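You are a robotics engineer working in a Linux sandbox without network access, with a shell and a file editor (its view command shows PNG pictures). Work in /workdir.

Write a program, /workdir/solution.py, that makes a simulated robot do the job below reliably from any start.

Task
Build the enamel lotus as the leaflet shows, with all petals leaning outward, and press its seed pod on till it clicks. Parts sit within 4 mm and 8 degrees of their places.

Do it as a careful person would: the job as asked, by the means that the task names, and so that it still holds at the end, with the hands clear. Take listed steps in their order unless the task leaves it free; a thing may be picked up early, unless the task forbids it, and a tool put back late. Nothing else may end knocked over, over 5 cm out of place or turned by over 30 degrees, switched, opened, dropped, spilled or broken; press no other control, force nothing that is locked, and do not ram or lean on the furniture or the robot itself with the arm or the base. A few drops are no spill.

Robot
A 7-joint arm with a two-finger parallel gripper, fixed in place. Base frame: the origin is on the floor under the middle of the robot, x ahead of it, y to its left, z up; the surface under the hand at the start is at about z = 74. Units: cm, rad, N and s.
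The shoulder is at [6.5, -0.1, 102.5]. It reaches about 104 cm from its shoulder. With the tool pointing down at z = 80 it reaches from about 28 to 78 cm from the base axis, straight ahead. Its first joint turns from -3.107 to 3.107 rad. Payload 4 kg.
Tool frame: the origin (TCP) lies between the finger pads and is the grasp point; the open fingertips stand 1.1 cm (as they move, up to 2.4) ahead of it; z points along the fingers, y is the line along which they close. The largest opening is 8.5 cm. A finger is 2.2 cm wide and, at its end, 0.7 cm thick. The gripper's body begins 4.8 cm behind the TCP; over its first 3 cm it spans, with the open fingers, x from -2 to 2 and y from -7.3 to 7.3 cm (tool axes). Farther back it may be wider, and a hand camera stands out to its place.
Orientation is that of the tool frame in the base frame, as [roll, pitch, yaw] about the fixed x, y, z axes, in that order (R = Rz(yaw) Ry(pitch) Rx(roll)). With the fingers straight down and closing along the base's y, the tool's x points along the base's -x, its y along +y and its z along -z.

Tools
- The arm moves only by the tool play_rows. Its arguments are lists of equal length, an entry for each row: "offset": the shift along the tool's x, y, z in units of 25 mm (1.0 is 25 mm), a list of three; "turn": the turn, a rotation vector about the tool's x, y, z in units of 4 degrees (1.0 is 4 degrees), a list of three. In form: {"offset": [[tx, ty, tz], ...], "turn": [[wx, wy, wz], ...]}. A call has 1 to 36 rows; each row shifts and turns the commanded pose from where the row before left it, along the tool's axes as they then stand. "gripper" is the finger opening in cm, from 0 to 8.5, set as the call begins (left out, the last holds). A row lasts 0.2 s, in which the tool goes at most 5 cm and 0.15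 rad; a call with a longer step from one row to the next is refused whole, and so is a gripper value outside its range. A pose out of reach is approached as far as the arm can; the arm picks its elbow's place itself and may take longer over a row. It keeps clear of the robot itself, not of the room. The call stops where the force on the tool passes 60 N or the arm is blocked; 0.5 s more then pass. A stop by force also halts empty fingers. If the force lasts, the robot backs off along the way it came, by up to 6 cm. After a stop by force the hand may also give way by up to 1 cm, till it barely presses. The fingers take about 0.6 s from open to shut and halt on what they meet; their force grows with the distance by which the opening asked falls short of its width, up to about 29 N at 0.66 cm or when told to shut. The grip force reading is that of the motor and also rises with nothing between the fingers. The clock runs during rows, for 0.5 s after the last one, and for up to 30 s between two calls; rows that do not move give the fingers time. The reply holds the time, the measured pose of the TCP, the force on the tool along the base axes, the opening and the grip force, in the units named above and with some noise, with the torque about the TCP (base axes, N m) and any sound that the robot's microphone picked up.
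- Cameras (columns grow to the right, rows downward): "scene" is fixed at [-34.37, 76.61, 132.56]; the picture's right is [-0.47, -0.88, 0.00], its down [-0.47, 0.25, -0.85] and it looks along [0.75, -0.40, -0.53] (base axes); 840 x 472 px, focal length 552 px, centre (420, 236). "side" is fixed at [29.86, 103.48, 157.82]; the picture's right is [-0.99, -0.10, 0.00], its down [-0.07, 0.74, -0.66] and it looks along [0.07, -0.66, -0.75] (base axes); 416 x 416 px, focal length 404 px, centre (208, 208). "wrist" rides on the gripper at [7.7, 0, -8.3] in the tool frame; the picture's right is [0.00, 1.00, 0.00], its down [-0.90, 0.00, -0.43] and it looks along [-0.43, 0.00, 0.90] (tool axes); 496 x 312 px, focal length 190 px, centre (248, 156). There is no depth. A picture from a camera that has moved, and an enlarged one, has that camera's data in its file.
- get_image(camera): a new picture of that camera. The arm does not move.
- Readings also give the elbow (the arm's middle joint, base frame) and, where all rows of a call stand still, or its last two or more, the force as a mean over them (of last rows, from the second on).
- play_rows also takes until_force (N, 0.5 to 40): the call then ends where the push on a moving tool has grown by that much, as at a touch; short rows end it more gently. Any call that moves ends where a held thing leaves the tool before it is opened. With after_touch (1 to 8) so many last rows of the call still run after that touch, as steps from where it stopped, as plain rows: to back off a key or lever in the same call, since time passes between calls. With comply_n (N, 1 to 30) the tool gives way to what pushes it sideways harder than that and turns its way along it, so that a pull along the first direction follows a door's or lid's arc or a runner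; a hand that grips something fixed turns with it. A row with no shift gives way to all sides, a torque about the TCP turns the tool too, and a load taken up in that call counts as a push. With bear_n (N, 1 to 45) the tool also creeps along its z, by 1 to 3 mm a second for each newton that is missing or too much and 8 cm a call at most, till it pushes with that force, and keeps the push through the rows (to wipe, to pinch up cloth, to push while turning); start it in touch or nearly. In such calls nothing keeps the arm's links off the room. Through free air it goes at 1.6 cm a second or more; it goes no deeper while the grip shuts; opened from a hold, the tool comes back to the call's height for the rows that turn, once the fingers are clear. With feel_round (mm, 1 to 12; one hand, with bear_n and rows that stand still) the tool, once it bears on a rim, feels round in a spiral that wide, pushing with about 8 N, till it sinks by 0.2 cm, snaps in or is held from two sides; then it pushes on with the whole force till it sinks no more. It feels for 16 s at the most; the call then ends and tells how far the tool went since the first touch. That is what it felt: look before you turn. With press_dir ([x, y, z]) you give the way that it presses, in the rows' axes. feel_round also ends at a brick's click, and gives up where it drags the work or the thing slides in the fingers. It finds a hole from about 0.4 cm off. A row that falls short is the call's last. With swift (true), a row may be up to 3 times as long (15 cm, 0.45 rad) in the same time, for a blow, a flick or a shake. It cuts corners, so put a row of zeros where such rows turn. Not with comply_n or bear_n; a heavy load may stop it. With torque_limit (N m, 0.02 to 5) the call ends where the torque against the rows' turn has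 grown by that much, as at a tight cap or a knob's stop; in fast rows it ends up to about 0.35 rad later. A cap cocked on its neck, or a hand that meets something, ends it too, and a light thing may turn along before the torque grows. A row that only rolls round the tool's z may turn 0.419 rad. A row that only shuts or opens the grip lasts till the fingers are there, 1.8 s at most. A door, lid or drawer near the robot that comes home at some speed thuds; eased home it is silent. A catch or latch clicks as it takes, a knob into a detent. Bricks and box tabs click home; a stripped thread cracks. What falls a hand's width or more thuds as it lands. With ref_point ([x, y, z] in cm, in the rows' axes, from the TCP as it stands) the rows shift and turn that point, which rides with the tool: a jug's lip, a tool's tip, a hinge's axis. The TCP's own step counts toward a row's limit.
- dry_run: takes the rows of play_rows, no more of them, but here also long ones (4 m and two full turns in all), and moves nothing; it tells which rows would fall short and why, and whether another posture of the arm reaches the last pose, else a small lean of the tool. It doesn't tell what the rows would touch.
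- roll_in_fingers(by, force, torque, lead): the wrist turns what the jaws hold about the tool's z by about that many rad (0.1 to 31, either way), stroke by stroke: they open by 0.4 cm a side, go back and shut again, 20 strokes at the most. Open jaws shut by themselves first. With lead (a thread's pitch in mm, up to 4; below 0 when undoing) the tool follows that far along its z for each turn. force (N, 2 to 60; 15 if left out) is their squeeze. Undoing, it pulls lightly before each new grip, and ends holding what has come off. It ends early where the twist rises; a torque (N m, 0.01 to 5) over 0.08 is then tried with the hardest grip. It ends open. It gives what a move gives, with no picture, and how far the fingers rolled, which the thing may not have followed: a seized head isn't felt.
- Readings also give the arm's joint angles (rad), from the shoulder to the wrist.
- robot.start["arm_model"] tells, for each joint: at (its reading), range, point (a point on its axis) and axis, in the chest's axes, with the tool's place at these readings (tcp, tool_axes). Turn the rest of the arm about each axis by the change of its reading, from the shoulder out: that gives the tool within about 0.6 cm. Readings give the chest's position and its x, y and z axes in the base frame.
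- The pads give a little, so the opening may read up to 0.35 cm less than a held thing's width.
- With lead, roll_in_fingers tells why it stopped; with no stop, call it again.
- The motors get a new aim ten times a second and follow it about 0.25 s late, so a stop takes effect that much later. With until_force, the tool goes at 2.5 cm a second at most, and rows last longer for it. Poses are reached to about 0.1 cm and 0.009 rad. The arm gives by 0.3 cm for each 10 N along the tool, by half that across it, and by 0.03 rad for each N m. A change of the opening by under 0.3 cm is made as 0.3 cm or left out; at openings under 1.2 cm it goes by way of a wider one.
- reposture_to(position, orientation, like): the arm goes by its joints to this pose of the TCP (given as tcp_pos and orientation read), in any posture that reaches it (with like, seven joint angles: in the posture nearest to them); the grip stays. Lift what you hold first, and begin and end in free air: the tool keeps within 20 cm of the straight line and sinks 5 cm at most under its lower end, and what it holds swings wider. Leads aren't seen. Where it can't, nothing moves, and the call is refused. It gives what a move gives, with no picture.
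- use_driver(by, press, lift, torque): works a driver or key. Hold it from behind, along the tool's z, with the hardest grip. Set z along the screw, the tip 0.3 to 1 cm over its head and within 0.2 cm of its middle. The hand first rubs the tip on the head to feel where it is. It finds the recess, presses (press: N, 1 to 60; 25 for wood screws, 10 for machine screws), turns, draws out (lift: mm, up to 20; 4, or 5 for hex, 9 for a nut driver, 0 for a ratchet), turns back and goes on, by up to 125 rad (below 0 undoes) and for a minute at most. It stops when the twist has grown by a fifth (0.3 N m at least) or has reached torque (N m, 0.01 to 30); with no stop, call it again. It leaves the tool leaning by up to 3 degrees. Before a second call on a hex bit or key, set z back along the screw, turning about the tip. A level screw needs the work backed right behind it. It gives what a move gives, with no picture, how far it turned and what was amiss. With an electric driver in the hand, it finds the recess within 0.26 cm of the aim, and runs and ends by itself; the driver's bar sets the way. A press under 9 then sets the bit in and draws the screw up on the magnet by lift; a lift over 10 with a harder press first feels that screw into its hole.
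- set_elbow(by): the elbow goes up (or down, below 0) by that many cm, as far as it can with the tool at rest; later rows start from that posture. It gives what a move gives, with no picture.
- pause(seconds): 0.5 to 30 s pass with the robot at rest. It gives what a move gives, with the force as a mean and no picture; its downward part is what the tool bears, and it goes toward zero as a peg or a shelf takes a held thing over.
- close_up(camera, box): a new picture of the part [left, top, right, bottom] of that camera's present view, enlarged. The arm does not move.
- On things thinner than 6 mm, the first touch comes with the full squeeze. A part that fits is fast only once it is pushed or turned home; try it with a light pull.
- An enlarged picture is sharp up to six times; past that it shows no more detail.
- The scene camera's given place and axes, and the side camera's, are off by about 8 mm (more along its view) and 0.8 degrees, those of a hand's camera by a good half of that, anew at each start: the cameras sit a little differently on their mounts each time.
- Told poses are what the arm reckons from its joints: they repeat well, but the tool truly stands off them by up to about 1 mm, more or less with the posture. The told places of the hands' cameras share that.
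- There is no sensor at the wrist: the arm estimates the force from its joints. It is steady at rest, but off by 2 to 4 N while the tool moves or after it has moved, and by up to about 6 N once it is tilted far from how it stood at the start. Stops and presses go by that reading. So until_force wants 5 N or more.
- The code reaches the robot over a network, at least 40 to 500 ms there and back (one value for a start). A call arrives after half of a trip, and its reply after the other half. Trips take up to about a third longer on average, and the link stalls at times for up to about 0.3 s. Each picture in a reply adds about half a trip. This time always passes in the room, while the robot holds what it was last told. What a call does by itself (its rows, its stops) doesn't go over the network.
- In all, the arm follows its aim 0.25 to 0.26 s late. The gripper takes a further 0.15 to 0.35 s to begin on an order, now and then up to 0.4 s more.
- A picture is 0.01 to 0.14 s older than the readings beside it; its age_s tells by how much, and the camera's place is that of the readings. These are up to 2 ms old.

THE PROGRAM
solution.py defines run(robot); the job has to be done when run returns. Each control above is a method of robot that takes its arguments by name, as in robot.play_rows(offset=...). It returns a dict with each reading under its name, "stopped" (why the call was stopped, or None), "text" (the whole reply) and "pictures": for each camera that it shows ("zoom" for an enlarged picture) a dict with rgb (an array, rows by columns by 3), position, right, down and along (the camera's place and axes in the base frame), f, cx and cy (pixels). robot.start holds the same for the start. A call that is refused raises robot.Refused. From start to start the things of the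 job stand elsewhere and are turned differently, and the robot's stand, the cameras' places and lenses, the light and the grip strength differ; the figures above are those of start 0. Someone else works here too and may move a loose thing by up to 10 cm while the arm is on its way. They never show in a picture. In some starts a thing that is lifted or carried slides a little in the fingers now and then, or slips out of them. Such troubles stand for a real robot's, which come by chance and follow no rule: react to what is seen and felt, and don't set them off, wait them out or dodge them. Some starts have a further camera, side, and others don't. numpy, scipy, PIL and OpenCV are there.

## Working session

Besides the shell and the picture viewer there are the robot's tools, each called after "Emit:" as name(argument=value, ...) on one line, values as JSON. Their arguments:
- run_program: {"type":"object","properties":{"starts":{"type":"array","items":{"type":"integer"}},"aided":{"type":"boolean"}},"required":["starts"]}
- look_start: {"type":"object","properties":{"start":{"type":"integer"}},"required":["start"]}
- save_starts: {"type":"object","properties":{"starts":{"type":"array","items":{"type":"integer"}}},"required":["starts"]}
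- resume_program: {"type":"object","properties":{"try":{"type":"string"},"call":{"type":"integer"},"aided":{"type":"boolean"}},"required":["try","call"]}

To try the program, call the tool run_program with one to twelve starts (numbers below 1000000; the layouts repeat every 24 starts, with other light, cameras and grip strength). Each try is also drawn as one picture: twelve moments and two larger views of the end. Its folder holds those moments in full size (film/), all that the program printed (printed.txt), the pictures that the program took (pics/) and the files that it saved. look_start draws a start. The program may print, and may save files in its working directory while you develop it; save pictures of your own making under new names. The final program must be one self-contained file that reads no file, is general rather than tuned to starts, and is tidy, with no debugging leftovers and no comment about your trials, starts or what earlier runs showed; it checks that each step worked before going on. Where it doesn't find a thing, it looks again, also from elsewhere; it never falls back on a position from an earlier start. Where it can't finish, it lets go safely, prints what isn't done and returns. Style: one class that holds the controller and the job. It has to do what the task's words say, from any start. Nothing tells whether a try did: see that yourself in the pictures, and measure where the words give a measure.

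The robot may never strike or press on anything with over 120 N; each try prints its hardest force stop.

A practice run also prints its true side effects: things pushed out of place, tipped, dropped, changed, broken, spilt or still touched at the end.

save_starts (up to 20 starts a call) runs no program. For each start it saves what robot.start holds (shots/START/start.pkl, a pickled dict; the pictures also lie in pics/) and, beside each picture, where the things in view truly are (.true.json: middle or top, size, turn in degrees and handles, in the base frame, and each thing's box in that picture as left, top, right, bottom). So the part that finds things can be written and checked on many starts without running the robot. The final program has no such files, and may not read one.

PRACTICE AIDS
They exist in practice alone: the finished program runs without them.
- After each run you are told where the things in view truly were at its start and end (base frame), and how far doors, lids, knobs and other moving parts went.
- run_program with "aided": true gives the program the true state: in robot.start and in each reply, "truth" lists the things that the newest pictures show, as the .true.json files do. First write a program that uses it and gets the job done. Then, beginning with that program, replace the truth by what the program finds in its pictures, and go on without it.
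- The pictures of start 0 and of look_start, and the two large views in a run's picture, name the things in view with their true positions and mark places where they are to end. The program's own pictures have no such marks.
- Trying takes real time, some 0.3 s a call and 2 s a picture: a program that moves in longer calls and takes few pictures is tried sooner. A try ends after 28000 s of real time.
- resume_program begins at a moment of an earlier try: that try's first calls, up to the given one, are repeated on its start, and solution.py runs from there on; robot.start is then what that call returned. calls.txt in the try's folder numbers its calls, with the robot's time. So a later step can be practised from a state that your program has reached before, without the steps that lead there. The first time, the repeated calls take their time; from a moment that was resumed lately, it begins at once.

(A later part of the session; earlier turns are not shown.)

```bash
cd /workdir; cat dev/c1.py dev/c2.py
```

```text
# ---------------------------------------------------------------- the controller and the job

class LotusBuilder:
    """Finds the stand and the parts, and builds the lotus. A setback is raised as RuntimeError."""

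    def __init__(self, robot):
        self.robot = robot
        self.chain = arm_chain(robot.start)
        self.reading = robot.start
        self.aim = tool_pose(robot.start)
        self.settled = True
        self.mount = np.eye(4)
        self.table = TABLE_HEIGHT
        self.plate = self.leaflet = self.top = self.held = None
        self.boards, self.parts, self.failed_grasps = [], [], []
        self.flower = {}

    # ------------------------------------------------------------ moving

    @property
    def tool(self):
        return tool_pose(self.reading)

    @property
    def hand(self):
        opening = float(np.clip(round(self.reading["grip_width"], 1), 0, WIDE_OPEN))
        return hand_boxes(opening, opening)

    def play(self, offsets, turns, **options):
        self.reading = self.robot.play_rows(offset=offsets, turn=turns, **options)
        self.settled = False

    def move(self, target, step=3.0, **options):
        """Goes straight to a pose. Tells whether it got there without a stop."""
        start = self.aim
        turn, shift = rot_vector(start[:3, :3].T @ target[:3, :3]), target[:3, 3] - start[:3, 3]
        count = int(np.clip(np.ceil(max(np.linalg.norm(shift) / step, np.linalg.norm(turn) / 0.1)), 1, 36))
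        offsets = [((start[:3, :3] @ rot(turn * k / count)).T @ shift / count / 2.5).tolist() for k in range(count)]
        self.play(offsets, [(turn / count / rad(4)).tolist()] * count, **options)
        arrived = (not self.reading["stopped"] and np.linalg.norm(self.tool[:3, 3] - target[:3, 3]) < 0.7
                   and turn_between(self.tool, target) < 0.05)
        self.aim = target if arrived else self.tool
        return arrived

    def grip(self, opening, rows=5):
        self.play([[0, 0, 0]] * rows, [[0, 0, 0]] * rows, gripper=float(opening))
        return self.reading["grip_width"]

    def headroom(self, T):
        """How far the hand, and what it holds, stays above all that may stand on the table."""
        points = self.hand.corners
        if self.held:
            points = np.vstack([points, apply(self.held.grip, MODELS[self.held.kind].body[::6])])
        points = apply(T, points)
        roof = np.full(len(points), self.table + 10.0)
        if self.plate is not None:
            roof[np.linalg.norm(points[:, :2] - self.plate[:2, 3], axis=1) < 13] = self.table + 15.5
        return min((points[:, 2] - roof).min(), self.room_clearance(points) - 2)

    def room_clearance(self, points):
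        """How far the points stay from the leaflet and from the walls round the table."""
        if self.top is None:
            return np.inf
        along = apply(inverse(self.top.frame), points)[:, 0]
        return min(leaflet_distance(self.leaflet, points).min() - 1.0,
                   along.min() - self.top.ends[0], self.top.ends[1] - along.max())

    def raised(self, T, rise):
        """A pose higher up, and nearer the robot where the arm would not reach that."""
        wrist = T[:3, 3] + rise * UP - WRIST_BACK * T[:3, 2] - self.chain.shoulder
        return shifted(T, rise * UP - max(0, np.linalg.norm(wrist) - 70) * 1.1 * level(heading(wrist)))

    def lifted(self, T):
        """The pose raised till the arm can travel from it."""
        for _ in range(8):
            missing = 1.0 - self.headroom(T)
            if missing < 0.05:
                break
            T = self.raised(T, min(missing, 3))
        return T

    def hub(self, q):
        """A posture over the table's near side, facing the same way as `q`."""
        return np.array([q[0], 0.25, 0, 1.4, 0, 1.3, np.clip(q[4] + q[6], -2.6, 2.6)])

    def travel(self, target, posture):
        """Goes by the joints, clear of everything, to a pose in free air."""
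        if self.headroom(self.aim) < 0.5:
            self.move(self.lifted(self.aim))
        here = np.array(self.reading["joint angles"])
        exact = solve_arm(self.chain, target, posture)
        posture = posture if exact is None else exact

        def worst(route):
            steps = [q for a, b in zip([here] + route, route)
                     for q in np.linspace(a, b, int(np.abs(b - a).max() / 0.08) + 2)[1:]]
            return min(self.headroom(forward(self.chain, q)[0]) for q in steps)

        routes = [[posture], [(here + posture) / 2 - [0, 0.2, 0, 0, 0, 0, 0], posture],
                  [self.hub((here + posture) / 2), posture], [self.hub(here), self.hub(posture), posture]]
        route = next((r for r in routes if worst(r) > -0.5), None) or max(routes, key=worst)
        for q in route[:-1]:
            self.reposture(forward(self.chain, q)[0], q)
        self.reposture(target, posture)

    def reposture(self, target, posture, splits=2):
        """One move by the joints. If refused it is halved, and at last left to the arm's own choice."""
        like = {"like": [float(angle) for angle in posture]} if splits >= 0 else {}
        try:
            self.reading = self.robot.reposture_to(
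                position=target[:3, 3].tolist(),
                orientation=Rotation.from_matrix(target[:3, :3]).as_euler("xyz").tolist(), **like)
        except self.robot.Refused as refusal:
            if splits < 0:
                raise RuntimeError(f"no way to a pose: {refusal}") from None
            if splits > 0:
                halfway = (np.array(self.reading["joint angles"]) + posture) / 2
                self.reposture(forward(self.chain, halfway)[0], halfway, splits - 1)
            self.reposture(target, posture, splits - 1)
        self.settled = False
        if self.reading["stopped"] or np.linalg.norm(self.tool[:3, 3] - target[:3, 3]) > 1.0:
            self.aim = self.tool
            raise RuntimeError("the arm was stopped on its way")
        self.aim = target

    # ------------------------------------------------------------ looking

    def look(self, point=None, half=None):
        """A wrist picture: the whole view, or enlarged to `half` cm above and below a point."""
        if not self.settled:
            self.reading = self.robot.pause(seconds=0.6)
            self.settled = True
            if np.linalg.norm(self.tool[:3, 3] - self.aim[:3, 3]) > 0.1 or turn_between(self.tool, self.aim) > 0.012:
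                self.aim = self.tool
        if point is None:
            picture = self.robot.get_image(camera="wrist")["pictures"]["wrist"]
        else:
            lens = self.robot.start["pictures"]["wrist"]
            size = np.array(lens["rgb"].shape[1::-1])
            local = apply(inverse(self.tool @ WRIST_CAMERA @ self.mount), point)
            depth = max(local[2], 2.0)
            reach = size / 2 * np.clip(2 * lens["f"] * half / depth / size[1], 1 / 6, 0.95)
            middle = np.clip(lens["f"] * local[:2] / depth + [lens["cx"], lens["cy"]], reach, size - reach)
            box = np.r_[middle - reach, middle + reach].round().astype(int).tolist()
            picture = self.robot.close_up(camera="wrist", box=box)["pictures"]["zoom"]
        return make_view(picture, self.mount, self.hand)

    def stand_off(self, target, distance, side, slant, spin, above=0.28):
        """Takes the camera to look at a point, as nearly as it can in the way asked. Tells whether it could.

        `side` and `spin` count from the heading toward the robot.
        """
        toward = heading(self.chain.shoulder - target)
        changes = grid(*[0.15 * np.arange(-4, 5)] * 2, [0.0, 0.25, 0.5])
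        for change in changes[np.argsort(np.linalg.norm(changes, axis=1), kind="stable")]:
            lean = slant * level(toward + side) + change[0] * level(toward) + change[1] * level(toward + np.pi / 2)
            T = looking_pose(target, distance, heading(lean), np.linalg.norm(lean),
                             toward + spin * (1 - 2 * change[2]), above)
            posture = posture_along(self.chain, [T]) if self.headroom(T) > -0.5 else None
            if posture is not None:
                self.travel(T, posture)
                return True
        return False

    # ------------------------------------------------------------ finding the stand

    def sight_plate(self, centre):
        """Looks closely at the plate near `centre`; gives the view and the plate's pose, or None."""
        view = self.look(centre, 10)
        plate, share = fit_outline([view], match_slots(view, centre), STAND_OUTLINE, FINE[:3] * 2 + FINE, UPRIGHT)
        return (view, plate) if share > 0.5 else None

    def find_stand(self):
        middle = np.r_[self.chain.shoulder[:2] + [45, 0], self.table + PLATE_HEIGHT]
        views = [make_view(picture) for picture in self.robot.start["pictures"].values()]
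        for bearing in (0, 0.7, -0.7, 1.4, -1.4, None):
            for centre in green_discs(views, middle, 80):
                if self.stand_off(centre, 34, 0, 0.1, 0):
                    for disc in green_discs([self.look()], centre, 16)[:1]:
                        sighting = self.sight_plate(disc)
                        if sighting:
                            self.plate = sighting[1]
                            return
            if bearing is not None:
                self.stand_off(np.r_[self.chain.shoulder[:2], self.table] + 52 * level(bearing), 48, 0, 0.2, 0)
                views = [self.look()]
        raise RuntimeError("the stand was not found")

    def calibrate(self):
        """Learns the wrist camera's mount, and the table's height, from the stand's slots."""
        for _ in range(3):
            self.find_stand()
            sightings = []
            for distance, side, slant, spin in ((23, 0, 0.3, 0), (23, -1.2, 0.1, -1.3), (40, -1.2, 0.2, -1.6),
                                                (23, 0.6, 0.45, -2.5), (23, 3.1, 0.2, 0), (23, -0.6, 0.45, 2.5),
                                                (40, 1.2, 0.2, 1.6), (23, 1.2, 0.1, 1.3)):
                if self.stand_off(self.plate[:3, 3], distance, side, slant, spin, above=0.05):
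                    sightings.append(self.sight_plate(self.plate[:3, 3]))
            sightings = [sighting for sighting in sightings if sighting]
            if len(sightings) >= 5:
                mount, plate, miss = solve_mount(sightings, self.reading["grip_width"])
                if miss < 0.06:
                    self.mount, self.plate, self.table = mount, plate, plate[2, 3] - PLATE_HEIGHT
                    return
        raise RuntimeError("the wrist camera could not be calibrated on the stand")

    # ------------------------------------------------------------ finding the rest

    def survey_room(self):
        """Finds the table's edges, the leaflet and the two boards. Gives the views that it took."""
        foot = np.r_[self.chain.shoulder[:2], self.table]
        stand = self.plate[:3, 3] - PLATE_HEIGHT * UP
        views = []
        for spread in (0.55, 0.9, 0.3):
            for bearing, reach, distance, slant, above in ((spread, 68, 54, 0.22, 0.2), (0, 68, 54, 0.22, 0.2),
                                                           (0, 85, 60, 0.6, 0.1), (-spread, 68, 54, 0.22, 0.2)):
                if self.stand_off(foot + reach * level(heading(stand - foot) + bearing), distance, 0, slant, 0, above):
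                    views.append(self.look())
            top = find_table(views, stand)
            along, inward, yaw = top.frame[:3, 0], top.frame[:3, 1], heading(top.frame[:, 0])
            leaflet, likeness = find_leaflet(views, stand + 35 * inward, yaw)
            boards = [fit_outline(views, find_board(views, stand + side * 30 * along + 5 * inward, 22, yaw)[0],
                                  BOARD_OUTLINE, (1.2, 1.0) + COARSE[:5], ON_TABLE) for side in (-1, 1)]
            if likeness > 0.5 and min(share for _, share in boards) > 0.5:
                self.top, self.leaflet, self.boards = top, leaflet, [T for T, _ in boards]
                return views
        raise RuntimeError("the boards and the leaflet were not all found")

    def views_round(self, centre, half):
        """Views of a place from three sides, enlarged to `half` cm round it."""
        return [self.look(centre, half) for side, spin in ((-1.9, -1.2), (0, 0), (1.9, 1.2))
                if self.stand_off(centre, 19 + half, side, 0.4, spin)]

    # ------------------------------------------------------------ planning

    def floor(self, points):
        """The height of the table, board, rack or plate under each point."""
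        heights = np.full(len(points), self.table)
        for board in self.boards:
            local = apply(inverse(board), points)
            heights += np.where(in_rack(local), RACK_HEIGHT, FELT_HEIGHT * (np.abs(local[:, :2]).max(1) < BOARD_HALF))
        return heights + PLATE_HEIGHT * (np.linalg.norm(points[:, :2] - self.plate[:2, 3], axis=1) < PLATE_RADIUS)

    def seated_parts(self):
        return [Record(kind=kind, pose=self.plate @ T) for (kind, _), T in self.flower.items()]

    def other_points(self, skip=None):
        return body_points([part for part in self.parts if part is not skip] + self.seated_parts())

    def obstacles(self, near, radius, skip=None):
        """Points on the parts, the boards and the stand round a place."""
        points = np.vstack([self.other_points(skip), apply(self.plate, STAND_POINTS),
                            *(apply(board, BOARD_POINTS) for board in self.boards)])
        return points[np.linalg.norm(points - near, axis=1) < radius]

    def gaps(self, T, hand, points):
        """How far the hand's boxes stay from the points, and how far its corners stay over the floor."""
        corners, local = apply(T, hand.corners), apply(inverse(T), points)
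        local = local[((local > hand.corners.min(0) - 1) & (local < hand.corners.max(0) + 1)).all(1)]
        apart = box_distances(hand, local).min(1, initial=1.0) - BODY_RADIUS
        return apart, (corners[:, 2] - self.floor(corners)).reshape(-1, 8).min(1)

    def hand_gap(self, T, hand, points):
        """The least room that the fingers have; below 0 too where the rest of the hand has under 0.5 cm."""
        gaps = np.minimum(*self.gaps(T, hand, points))
        return min(gaps[:4].min(), gaps[4:].min() - 0.5, self.room_clearance(apply(T, hand.corners)) - 2)

    def grasps(self, part, near=None):
        """The ways in which the fingers get at a part, best first; with `near`, those like that tool pose."""
        points = self.obstacles(middle(part), 9, part)
        found = []
        for hold in holds(part.kind):
            R = part.pose[:3, :3] @ hold.R
            tilt = angle_between(R[:, 2], -UP)
            if tilt > 1.0 or abs(R[2, 1]) > 0.55 or (near is not None and min(
                    angle_between(R[:, 2], near[:3, 2]) + angle_between(sign * R[:, 1], near[:3, 1])
                    for sign in (1, -1)) > 0.4):
                continue
            shut = round(2 * hold.contacts[0, 1], 1)
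            hand = finger_boxes(round(shut + JAW_GAP, 1), shut)
            level_with = pose(R, apply(part.pose, hold.tips) - fingertip(shut) * R[:, 2])
            corners = apply(level_with, hand.corners)
            depth = min(1.3, (corners[:, 2] - self.floor(corners) - 0.06).min() / -R[2, 2])
            around = np.vstack([points, apply(part.pose, hold.wings)])
            while firmness(hold.contacts, depth) > 0.15:
                T = shifted(level_with, depth * R[:, 2])
                apart = self.gaps(T, hand, around)[0].min()
                if apart > 0.03:
                    worth = firmness(hold.contacts, depth) - hold.cost - 0.12 * tilt ** 2 + 0.5 * min(apart - 0.3, 0)
                    for turned in (T, T @ flat_pose((0, 0, 0), np.pi)):
                        doubt = sum(0.4 * (turn_between(turned, bad) < 0.3) for bad in self.failed_grasps
                                    if np.linalg.norm(bad[:3, 3] - T[:3, 3]) < 1.5)
                        found.append(Record(part=part, tool=turned, shut=shut, worth=worth - doubt,
                                            grip=inverse(turned) @ part.pose))
                    if depth < 0.75 or part.kind == "large":
                        break
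                    depth = 0.65
                depth -= 0.15
        return sorted(found, key=lambda grasp: -grasp.worth)

    def grasp_posture(self, grasp):
        """The posture from which the arm can carry out a grasp, or None."""
        T = grasp.tool
        if plain_posture(self.chain, T) is None:
            return None
        hand = hand_boxes(round(grasp.shut + JAW_GAP, 1), grasp.shut)
        points = self.obstacles(T[:3, 3], 30, grasp.part)[::2]
        back = shifted(T, -BACK_OFF * T[:3, 2])
        path = [self.raised(back, 6), back, T, shifted(T, 3 * UP)]
        if min(self.hand_gap(step, hand, points) for step in path + [self.raised(T, 10)]) < 0:
            return None
        return posture_along(self.chain, path)

    def goals(self, kind, skip=None):
        """The free places where a part of this kind may go, best first.

        They are on the stand, in a rack, on the table, or, for the pod, on its end on the table.
        """
        spins, body, goals = rad(np.arange(0, 360, 15)), MODELS[kind].body, []

        def add(on, key, poses, costs):
            out = np.linalg.norm(poses[0][:2, 3] - self.chain.shoulder[:2])
            detour = DETOUR[on] + (on != "stand") * 0.01 * max(0, abs(out - 55) - 7)
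            points = self.obstacles(poses[0][:3, 3], 26, skip)
            goals.extend(Record(on=on, key=key, pose=T, points=points, cost=detour + cost) for T, cost in zip(poses, costs))

        if kind == "pod":
            add("stand", (kind, 0), [self.plate @ flat_pose(POD_SEAT * UP, spin) for spin in spins], 0 * spins)
        else:
            for k, slot in enumerate(slot_poses(kind)):
                if (kind, k) not in self.flower:
                    add("stand", (kind, k), [self.plate @ slot], [0])
            loose = cKDTree(self.other_points(skip))
            for k, board in enumerate(self.boards):
                for (x, y), side in product(RACK_SLOTS, (1, -1)):
                    T = board @ flat_pose((x, y, RACK_HEIGHT), side * np.pi / 2)
                    if min(loose.query(apply(T, body) + rise * UP)[0].min() for rise in (0, 3)) > 1.5:
                        add("rack", k, [T], [0])
        for spot in self.free_spots(skip):
            inward = heading(self.chain.shoulder - spot)
            for drop in (0.05, 0.7):
                add("table", None, [flat_pose(spot + drop * UP, inward + spin) @ lying(kind) for spin in spins[::2]],
                    0.2 * drop + 0.1 * np.abs(np.abs(spins[::2] - np.pi) - 2.0))
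            if kind == "pod":
                add("end", None, [flat_pose(spot, spin) for spin in spins], 0 * spins)
        return sorted(goals, key=lambda goal: goal.cost)

    def free_spots(self, skip=None):
        """A few level places with free room round them, within easy reach."""
        spots = apply(self.top.frame, grid(np.arange(self.top.ends[0] + 16, self.top.ends[1] - 16, 2.0),
                                           np.arange(10, 42, 2.0), [0.0]))
        spots[:, 2] = self.floor(spots)
        room = cKDTree(self.obstacles(spots.mean(0), 200, skip)[:, :2]).query(spots[:, :2])[0]
        room = np.minimum(room, np.minimum(leaflet_distance(self.leaflet, spots) - 8,
                                           np.linalg.norm(spots[:, :2] - self.plate[:2, 3], axis=1) - 14))
        worth = np.minimum(room, 7) - 0.15 * np.abs(np.linalg.norm(spots[:, :2] - self.chain.shoulder[:2], axis=1) - 55)
        found = []
        while len(found) < 3 and worth.max() > 0:
            found.append(spots[worth.argmax()])
            worth[np.linalg.norm(spots - found[-1], axis=1) < 12] = 0
        return found

    def placing(self, grip, shut, goal, least):
        """What it is worth to put a part held like this at a goal, and the posture for it; None if under `least`."""
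        T = goal.pose @ inverse(grip)
        tilt = angle_between(T[:3, 2], -UP)
        worth = -goal.cost - 0.12 * tilt ** 2
        pressing = goal.on == "stand" and goal.key[0] == "pod"
        if worth <= least or tilt > (0.2 if pressing else 1.25) or plain_posture(self.chain, T) is None:
            return None
        hand = hand_boxes(round(shut + RELEASE_GAP, 1), shut)
        gap = self.hand_gap(T, hand, goal.points)
        if gap > -0.05:
            gap = min(gap, *(self.hand_gap(shifted(T, rise * UP), hand, goal.points) for rise in (1.2, 3, 7)))
        worth += 0.0 if goal.on == "table" else 1.5 * min(gap - 0.25, 0)
        if gap < (-0.05 if goal.on == "stand" else 0.03) or worth <= least:
            return None
        posture = posture_along(self.chain, [self.raised(T, 10), shifted(T, 3 * UP), T])
        return None if posture is None else Record(goal=goal, worth=worth, posture=posture)

    def best_placing(self, grip, shut, goals, least=-9.0):
        best = None
        for goal in goals:
            if -goal.cost > least:
                best = self.placing(grip, shut, goal, least) or best
                least = best.worth if best else least
        return best

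    def covered(self, part):
        """Whether another part lies in the way up."""
        others = self.other_points(part)
        body = body_points([part])
        return len(others) and min(cKDTree(others).query(body + rise * UP)[0].min() for rise in (0.8, 1.5, 2.5, 4)) < 0.25

    def plan(self, parts, near=None):
        """The best grasp of one of these parts, with a place to take it to; or None."""
        best = None
        for part in parts:
            goals = [goal for goal in self.goals(part.kind, part) if goal.on != part.came_to]
            hindrance = 1.5 * self.covered(part)
            for grasp in self.grasps(part, near):
                least = (best.worth if best else -9.0) + 0.01 - grasp.worth + hindrance
                if least >= 0:
                    break
                posture = self.grasp_posture(grasp)
                placing = None if posture is None else self.best_placing(grasp.grip, grasp.shut, goals, least)
                if placing:
                    best = Record(grasp=grasp, posture=posture, goal=placing.goal,
                                  worth=grasp.worth + placing.worth - hindrance)
        return best
```

```bash
cd /workdir; cat dev/c3.py dev/dbg.py dev/off.py dev/sh.py dev/t7.py
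```

```text
    # ------------------------------------------------------------ keeping track of the parts

    def examine(self, centre, half):
        """Looks at a place from three sides and renews what is known of the boards and the parts there."""
        views = self.views_round(centre, half)
        for k, board in enumerate(self.boards):
            T, share = fit_outline(views, board, BOARD_OUTLINE, COARSE, ON_TABLE, self.other_points())
            if share > 0.5:
                self.boards[k] = T

        def here(point):
            return (np.linalg.norm(point[:2] - centre[:2]) < 1.25 * half
                    and np.linalg.norm(point[:2] - self.plate[:2, 3]) > 7
                    and leaflet_distance(self.leaflet, point[None])[0] > 0.5)

        elsewhere = [part for part in self.parts if not here(middle(part))]
        found, doubts = find_parts(views, self.table + np.arange(0.3, 6, 0.5), here, elsewhere + self.seated_parts())
        for part in found:
            part.came_to = next((old.came_to for old in self.parts if same_part(old, part)), None)
        self.parts = elsewhere + found
        return doubts

    def count(self, kind):
        return sum(part.kind == kind for part in self.parts + self.seated_parts())

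    def search(self, kinds):
        """Goes over the table till all parts of these kinds are accounted for."""
        stand = apply(inverse(self.top.frame), self.plate[:3, 3])[0]
        places = [(board[:3, 3], 21) for board in self.boards]
        places += [(apply(self.top.frame, [stand + x, y, 0]), 21) for y in (14, 38) for x in (-48, -20, 0, 20, 48)]
        while places and any(self.count(kind) < WANTED[kind] for kind in kinds):
            centre, half = places.pop(0)
            doubts = self.examine(centre, half)
            if half > 20:
                places[1:1] = [(np.r_[doubt[:2], self.table], 9) for doubt in doubts[:1]]

    def renew(self, view, part):
        """Fits a part and its neighbours anew to a close view. Tells whether all lies as it was thought to."""
        for other in sorted(self.parts, key=lambda p: np.linalg.norm(middle(p) - middle(part))):
            if np.linalg.norm(middle(other) - middle(part)) < 9:
                fit = fit_part([view], other.kind, other.pose, self.other_points(other), COARSE[1:] + FINE[2:])
                steady = np.linalg.norm(middle(fit) - middle(other)) < 0.9 and (
                    angle_between(fit.pose[:3, 2], other.pose[:3, 2]) if other.kind == "pod"
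                    else turn_between(fit.pose, other.pose)) < 0.25
                if steady and fit.share > 0.6:
                    other.pose = fit.pose
                elif other is part:
                    return False
        return True

    def sight_held(self, view):
        """Measures how the part lies in the fingers."""
        held = self.held
        if self.reading["grip_width"] < 0.3:
            raise RuntimeError("the part has left the fingers")
        pads = (fingertip(held.shut) - 0.5) * UP
        best = Record(share=0.0)
        for pitch, slide in ((0, 0), (0.3, 0), (-0.3, 0), (0, 0.7), (0.6, 0), (-0.6, 0), (1.0, 0), (-1.0, 0)):
            R = rot([0, pitch, 0])
            start = view.tool @ pose(R, pads - R @ pads + slide * UP) @ held.grip
            best = max(best, fit_part([view], held.kind, start, self.other_points()), key=lambda fit: fit.share)
            if best.share > 0.75:
                break
        if best.share < 0.5:
            raise RuntimeError("the part in the fingers can't be made out")
        held.grip = inverse(view.tool) @ best.pose
        return best.pose

    def sight_goal(self, view, goal):
        """Corrects a goal by where the plate or the rack shows in a view."""
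        hidden = np.vstack([self.other_points(), apply(view.tool @ self.held.grip, MODELS[self.held.kind].body)])
        if goal.on == "stand":
            T, share = fit_outline([view], self.plate, plate_outline(self.flower), FINE, ON_TABLE, hidden)
            if share > 0.5:
                goal.pose, self.plate = T @ inverse(self.plate) @ goal.pose, T
        else:
            board = self.boards[goal.key]
            T, share = fit_outline([view], board, fixed_outline(RACK_SLOT_EDGES), COARSE[2:] + FINE[2:], ON_TABLE, hidden)
            if share > 0.5:
                goal.pose = T @ inverse(board) @ goal.pose
        return share > 0.5

    # ------------------------------------------------------------ taking and placing

    def go(self, target, **options):
        if not self.move(target, **options):
            raise RuntimeError("the hand did not get where it was sent")

    def fetch(self, kind):
        """Takes up the part of this kind that is best to be had."""
        plan = self.plan([part for part in self.parts if part.kind == kind])
        if plan is None:
            raise RuntimeError(f"no {kind} part can be got at")
        grasp, part = plan.grasp, plan.grasp.part
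        self.grip(grasp.shut + JAW_GAP)
        back = shifted(grasp.tool, -BACK_OFF * grasp.tool[:3, 2])
        self.travel(self.lifted(back), plan.posture)
        self.go(back)
        if not self.renew(self.look(middle(part), 7), part):
            self.examine(np.r_[middle(part)[:2], self.table], 13)
            return
        plan = self.plan([part], near=grasp.tool)
        if plan is None:
            self.failed_grasps.append(grasp.tool)
            return
        grasp = plan.grasp
        self.failed_grasps.append(grasp.tool)
        self.go(shifted(grasp.tool, -2.5 * grasp.tool[:3, 2]), gripper=grasp.shut + JAW_GAP)
        self.move(grasp.tool, step=0.5, until_force=8)
        short = np.linalg.norm(self.tool[:3, 3] - grasp.tool[:3, 3])
        width = self.grip(0) if short < 0.25 else 0.0
        if not grasp.shut - 0.7 < width < grasp.shut + 0.6:
            self.let_go(grasp.shut + JAW_GAP)
            self.examine(np.r_[middle(part)[:2], self.table], 9)
            return
        self.parts = [other for other in self.parts if other is not part]
        self.held = Record(kind=kind, grip=inverse(self.tool) @ part.pose, shut=grasp.shut, came_from=part.came_to, setbacks=0)
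        self.go(shifted(self.aim, 3 * UP), step=0.6)
        self.failed_grasps.pop()
        self.go(self.lifted(self.aim))

    def let_go(self, opening):
        """Opens the fingers a little and draws them back."""
        self.grip(opening)
        self.held = None
        self.move(shifted(self.aim, -2.0 * self.aim[:3, 2]), step=0.5)
        self.move(shifted(self.aim, (2 - BACK_OFF) * self.aim[:3, 2]), step=1.5)

    def deliver(self):
        """Takes the part in the fingers to the best place that its hold allows."""
        held = self.held
        self.sight_held(self.look(apply(self.tool @ held.grip, MODELS[held.kind].middle), 5))
        goals = [goal for goal in self.goals(held.kind) if held.setbacks < 3 or goal.on == "table"]
        placing = self.best_placing(held.grip, held.shut, goals)
        if placing is None:
            raise RuntimeError("there is no place for the part as it is held")
        goal = placing.goal
        self.travel(self.lifted(self.holding_at(goal, 3)), placing.posture)
        if goal.on in ("table", "end"):
            self.set_down(goal)
        elif held.kind == "pod":
            self.press_on(goal)
        else:
            self.insert(goal)

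    def holding_at(self, goal, rise):
        """The tool's pose that holds the part so far over a goal."""
        return shifted(goal.pose, rise * UP) @ inverse(self.held.grip)

    def look_at(self, goal, half=5.5):
        part = apply(self.tool @ self.held.grip, MODELS[self.held.kind].middle)
        return self.look((2 * part + goal.pose[:3, 3]) / 3, half)

    def set_down(self, goal):
        kind = self.held.kind
        self.go(self.holding_at(goal, 2.5))
        self.sight_held(self.look_at(goal))
        self.go(self.holding_at(goal, 1.0))
        self.move(self.holding_at(goal, 0.0), step=0.3, until_force=6)
        self.let_go(self.reading["grip_width"] + JAW_GAP)
        part = Record(kind=kind, pose=goal.pose, came_to=goal.on)
        self.parts.append(part)
        if goal.on == "table":
            self.examine(np.r_[middle(part)[:2], self.table], 7)

    def insert(self, goal):
        """Puts the petal's tab into a slot and lets go."""
        kind = self.held.kind
        view = self.look_at(goal, 11)
        self.sight_held(view)
        self.sight_goal(view, goal)
        for nudge in ((0, 0), (0, 0), (0.13, 0), (-0.13, 0), (0, 0.13), (0, -0.13)):
            for _ in range(3):
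                self.go(self.holding_at(goal, TAB_LENGTH + 0.7), step=1.5)
                view = self.look_at(goal)
                self.sight_held(view)
                self.sight_goal(view, goal)
                if np.linalg.norm((self.holding_at(goal, 0) - self.aim)[:2, 3]) < 0.25:
                    break
            aside = goal.pose[:3, :2] @ nudge
            self.go(shifted(self.holding_at(goal, TAB_LENGTH + 0.4), aside))
            self.move(shifted(self.holding_at(goal, TAB_LENGTH - 0.6), aside), step=0.2, until_force=6)
            petal = self.sight_held(self.look_at(goal))
            off = inverse(goal.pose) @ petal
            tab = apply(off, -TAB_LENGTH * UP)
            if tab[2] < -0.35 and np.linalg.norm(tab[:2]) < 0.35:
                break
            self.go(shifted(self.aim, 1.3 * UP), step=0.5)
        else:
            raise RuntimeError("the tab does not find its slot")
        self.move(shifted(self.aim, -(off[2, 3] - 0.05) * UP), step=0.2, until_force=8)
        self.let_go(self.reading["grip_width"] + RELEASE_GAP + 0.1)
        fit = fit_part([self.look(apply(goal.pose, MODELS[kind].middle), 6)], kind, goal.pose, self.other_points())
        if goal.on == "rack":
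            self.parts.append(Record(kind=kind, pose=goal.pose, came_to="rack"))
        else:
            self.flower[goal.key] = inverse(self.plate) @ goal.pose
        self.note("seated", goal.on, round(fit.share, 2), ds(inverse(goal.pose) @ fit.pose))

    def press_on(self, goal):
        raise KeyError("pod")

    def recover(self):
        if self.held and self.reading["grip_width"] < 0.3:
            self.held = None
            self.examine(np.r_[self.tool[:2, 3], self.table], 15)
        elif self.held:
            self.held.setbacks += 1
            self.move(self.lifted(self.aim))

    def build(self):
        self.calibrate()
        self.survey_room()
        self.search(MODELS)
        for kind in MODELS:
            for _ in range(16 * WANTED[kind]):
                if sum(key[0] == kind for key in self.flower) == WANTED[kind]:
                    break
                try:
                    if self.held:
                        self.deliver()
                    else:
                        self.search([kind])
                        self.fetch(kind)
                except RuntimeError as setback:
                    print(f"Setback: {setback}.")
                    self.recover()


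import pickle, time, traceback, builtins
np.set_printoptions(precision=2, suppress=True, linewidth=200)
def ds(T): return f"{T[:3,3]} {Rotation.from_matrix(T[:3,:3]).as_euler('xyz',degrees=True).round(1)}"
class Stop(Exception): pass
class Dbg(LotusBuilder):
    tag = ''; limit = 9999
    def __init__(self, robot):
        self.log = []; self.lines = []; self.short = []; self.states = []; self.t0 = time.time(); self.nset = 0
        super().__init__(robot)
    def note(self, *a): self.lines.append(f"{self.reading['time_s']:.0f} v{len(self.log)-1} " + ' '.join(str(x) for x in a))
    def look(self, point=None, half=None):
        v = super().look(point, half)
        self.log.append(dict(tag=self.tag, rgb=v.rgb.astype('u1'), f=v.f, centre=v.centre, told=v.told, mount=self.mount, gain=1, grip=self.reading['grip_width'], t=self.reading['time_s'], truth=self.reading.get('truth'), fits=[]))
        return v
    def play(self, offsets, turns, **o):
        super().play(offsets, turns, **o); r = self.reading
        snd = [l for l in r['text'].split('\n') if 'sound' in l.lower()]
        if r['stopped'] or snd or 'until_force' in o or 'bear_n' in o or o.get('gripper') == 0:
            self.note('  play', o, 'stop:', r['stopped'], 'F', r['contact_force'], 'w', r['grip_width'], 'z', r['tcp_pos'][2], *snd)
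    def tagged(name):
        def f(self, *a, **k):
            old, self.tag = self.tag, name
            if name in ('fetch', 'deliver'):
                self.states.append(dict(v=len(self.log), name=name, **{k: pickle.loads(pickle.dumps(getattr(self, k))) for k in ('parts', 'flower', 'plate', 'boards', 'held', 'failed_grasps')}))
                if len(self.states) > self.limit or self.nset > 12: raise Stop()
            if name in ('insert', 'set_down', 'press_on'): self.short.append(self.held.kind[0] + a[0].on[0].upper()); self.note(name, self.held.kind, a[0].on, a[0].key, ds(a[0].pose), 'tilt %d' % np.degrees(angle_between(self.tool[:3, 2], -UP)))
            try:
                r = getattr(LotusBuilder, name)(self, *a, **k)
                if name in ('examine', 'inspect_flower'): self.note(name, *a, ' '.join('%s%.2f' % (p.kind[0], getattr(p, 'share', 0)) for p in self.parts), 'flower', len(self.flower)); self.short.append(name[0])
                return r
            except RuntimeError as e:
                if name in ('fetch', 'deliver'): self.note('SETBACK', e); self.short.append('!'); self.nset += 1
                raise
            finally: self.tag = old
        return f
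    for _n in ('calibrate', 'survey_room', 'examine', 'fetch', 'deliver', 'insert', 'set_down', 'press_on', 'inspect_flower'):
        if hasattr(LotusBuilder, _n): locals()[_n] = tagged(_n)
    def plan(self, parts, near=None):
        p = super().plan(parts, near)
        if p:
            g = p.grasp; m = MODELS[g.part.kind]
            self.note('plan' if near is None else ' replan', g.part.kind, middle(g.part), '->', p.goal.on, 'shut', g.shut, 'worth %.2f %.2f' % (g.worth, p.worth), 'tilt %d' % np.degrees(angle_between(g.tool[:3, 2], -UP)), 'grip', ds(g.grip))
        else: self.note('plan NONE')
        return p
    def renew(self, view, part):
        old = part.pose; ok = super().renew(view, part); self.log[-1]['fits'].append((part.kind, part.pose))
        self.note(' renew', ok, middle(part) - apply(old, MODELS[part.kind].middle), '%.1f' % np.degrees(turn_between(old, part.pose))); return ok
    def sight_held(self, view):
        old = self.held.grip; T = super().sight_held(view); k = self.held.kind; self.log[-1]['fits'].append((k, T))
        self.note('  held %.2f' % fit_part([view], k, T, self.other_points(), FINE[-1:]).share, 'change', ds(inverse(old) @ self.held.grip), 'at', T[:3, 3]); return T
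    def sight_goal(self, view, goal):
        old = goal.pose; r = super().sight_goal(view, goal); self.note('  goal', r, (inverse(old) @ goal.pose)[:2, 3], '%.1f' % np.degrees(turn_between(old, goal.pose))); return r
    def dump(self, **more):
        open('notes.txt', 'w').write('\n'.join(self.lines) + '\n')
        pickle.dump(dict(views=self.log, states=self.states, mount=self.mount, plate=self.plate, boards=self.boards, top=self.top, leaflet=self.leaflet,
                         start={k: v for k, v in self.robot.start.items() if k != 'pictures'}, **more), open('log.pkl', 'wb'))
def run(robot):
    b = Dbg(robot)
    try: b.build()
    except Stop: print('STOP')
    except Exception: print(traceback.format_exc()[-500:])
    print(' '.join(b.short), 'flower', len(b.flower), 'real', round(time.time() - b.t0)); b.dump()
import subprocess,os,glob,json,re,sys
exec(''.join(open(f'dev/{n}.py').read() for n in ('p1','p2','p3','p4','p5','p6','c1','c2','c3','dbg') if os.path.exists(f'dev/{n}.py')))
def load(run):
    return pickle.load(open(run+'/log.pkl','rb'))
def as_view(v,mount=None,gain=None):
    mount=v['mount'] if mount is None else mount; gain=v['gain'] if gain is None else gain
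    o=float(np.clip(round(v['grip'],1),0,8.5))
    return Record(rgb=(v['rgb']*gain).astype('f4'),f=v['f'],centre=v['centre'],told=v['told'],camera=v['told']@mount,tool=v['told']@inverse(WRIST_CAMERA),hand=hand_boxes(o,o))
def truths(n):
    th={}
    for f in glob.glob(f'shots/{n%24}/pics/*.true.json'):
        for t in json.load(open(f))['things']: th[(t['name'],tuple(t['centre']))]=t
    return list(th.values())
def num(run): return int(run.rstrip('/').split('start')[-1])
def draw(view,pts,col=(0,255,255),k=1,im=None):
    if im is None: im=cv2.resize(view.rgb.clip(0,255).astype('u1')[...,::-1].copy(),None,fx=k,fy=k,interpolation=cv2.INTER_CUBIC)
    if len(pts):
        for u in project(view,np.asarray(pts))[in_frame(view,np.asarray(pts))]: cv2.circle(im,tuple(((u+.5)*k*4-2).astype(int)),3,col,-1,cv2.LINE_AA,2)
    return im
def sheet(ims,cols,name='v/a.png'):
    ims=list(ims)
    while len(ims)%cols: ims.append(ims[0]*0)
    cv2.imwrite(name,np.vstack([np.hstack(ims[k:k+cols]) for k in range(0,len(ims),cols)]))
import sys,pickle,cv2,numpy as np
# sh.py cols tags(,) logs...
cols=int(sys.argv[1]); tags=sys.argv[2].split(','); ims=[]
for f in sys.argv[3:]:
    for i,v in enumerate(pickle.load(open(f if f.endswith('pkl') else f+'/log.pkl','rb'))['views']):
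        if 'all' in tags or v['tag'] in tags or str(i) in tags or any('-' in t and int(t.split('-')[0])<=i<=int(t.split('-')[1]) for t in tags):
            im=cv2.resize(v['rgb'][...,::-1].copy(),(496,312)); cv2.putText(im,f"{f.split('/')[1]} {i} {v['tag']}",(4,14),0,.5,(0,255,255)); ims.append(im)
while len(ims)%cols: ims.append(ims[0]*0)
cv2.imwrite('v/a.png',np.vstack([np.hstack(ims[k:k+cols]) for k in range(0,len(ims),cols)]))
exec(open('dev/off.py').read())
A=pickle.load(open('dev/parts.pkl','rb'))
def rundir(n): return f'runs/015_start{n}' if n<10 else f'runs/016_start{n}'
def world(n):
    L=load(rundir(n)); b=LotusBuilder(Record(start=L['start'])); b.top,b.leaflet,b.plate,b.boards=L['top'],L['leaflet'],L['plate'],L['boards']; b.table=b.plate[2,3]-7.8
    b.parts=A[n]
    for p in b.parts:
        p.moves=0; p.came_to=None; w=body_points([p]); p.pose=shifted(p.pose,-np.clip((w[:,2]-b.floor(w)).min()-.1,-.6,.3)*UP)
    return b
if __name__=='__main__':
  for n in [int(a) for a in sys.argv[1:]] or range(20):
    if n==6 : continue
    b=world(n); o=[]; t0=time.time()
    for kind in MODELS:
        for _ in range(16):
            P=[p for p in b.parts if p.kind==kind]
            if not P: break
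            pl=b.plan(P)
            if not pl: o.append('NONE'+str([middle(p).round(0) for p in P])); b.parts=[p for p in b.parts if p.kind!=kind]; break
            g=pl.grasp; p=g.part; z=(inverse(g.grip))[:3,2]
            o.append('%s%s%s%d/%.1f'%(kind[0],pl.goal.on[0].upper(),'c' if g.shut<2 else '',np.degrees(angle_between(g.tool[:3,2],-UP)),g.worth))
            if pl.goal.on=='stand': b.flower[pl.goal.key]=inverse(b.plate)@pl.goal.pose; b.parts=[q for q in b.parts if q is not p]
            else: p.pose=pl.goal.pose; w=body_points([p]); p.pose=shifted(p.pose,-(pl.goal.on=='table')*((w[:,2]-b.floor(w)).min()-.1)*UP); p.came_to=pl.goal.on
    print(n,' '.join(o),'%.0fs'%(time.time()-t0),flush=True)
```

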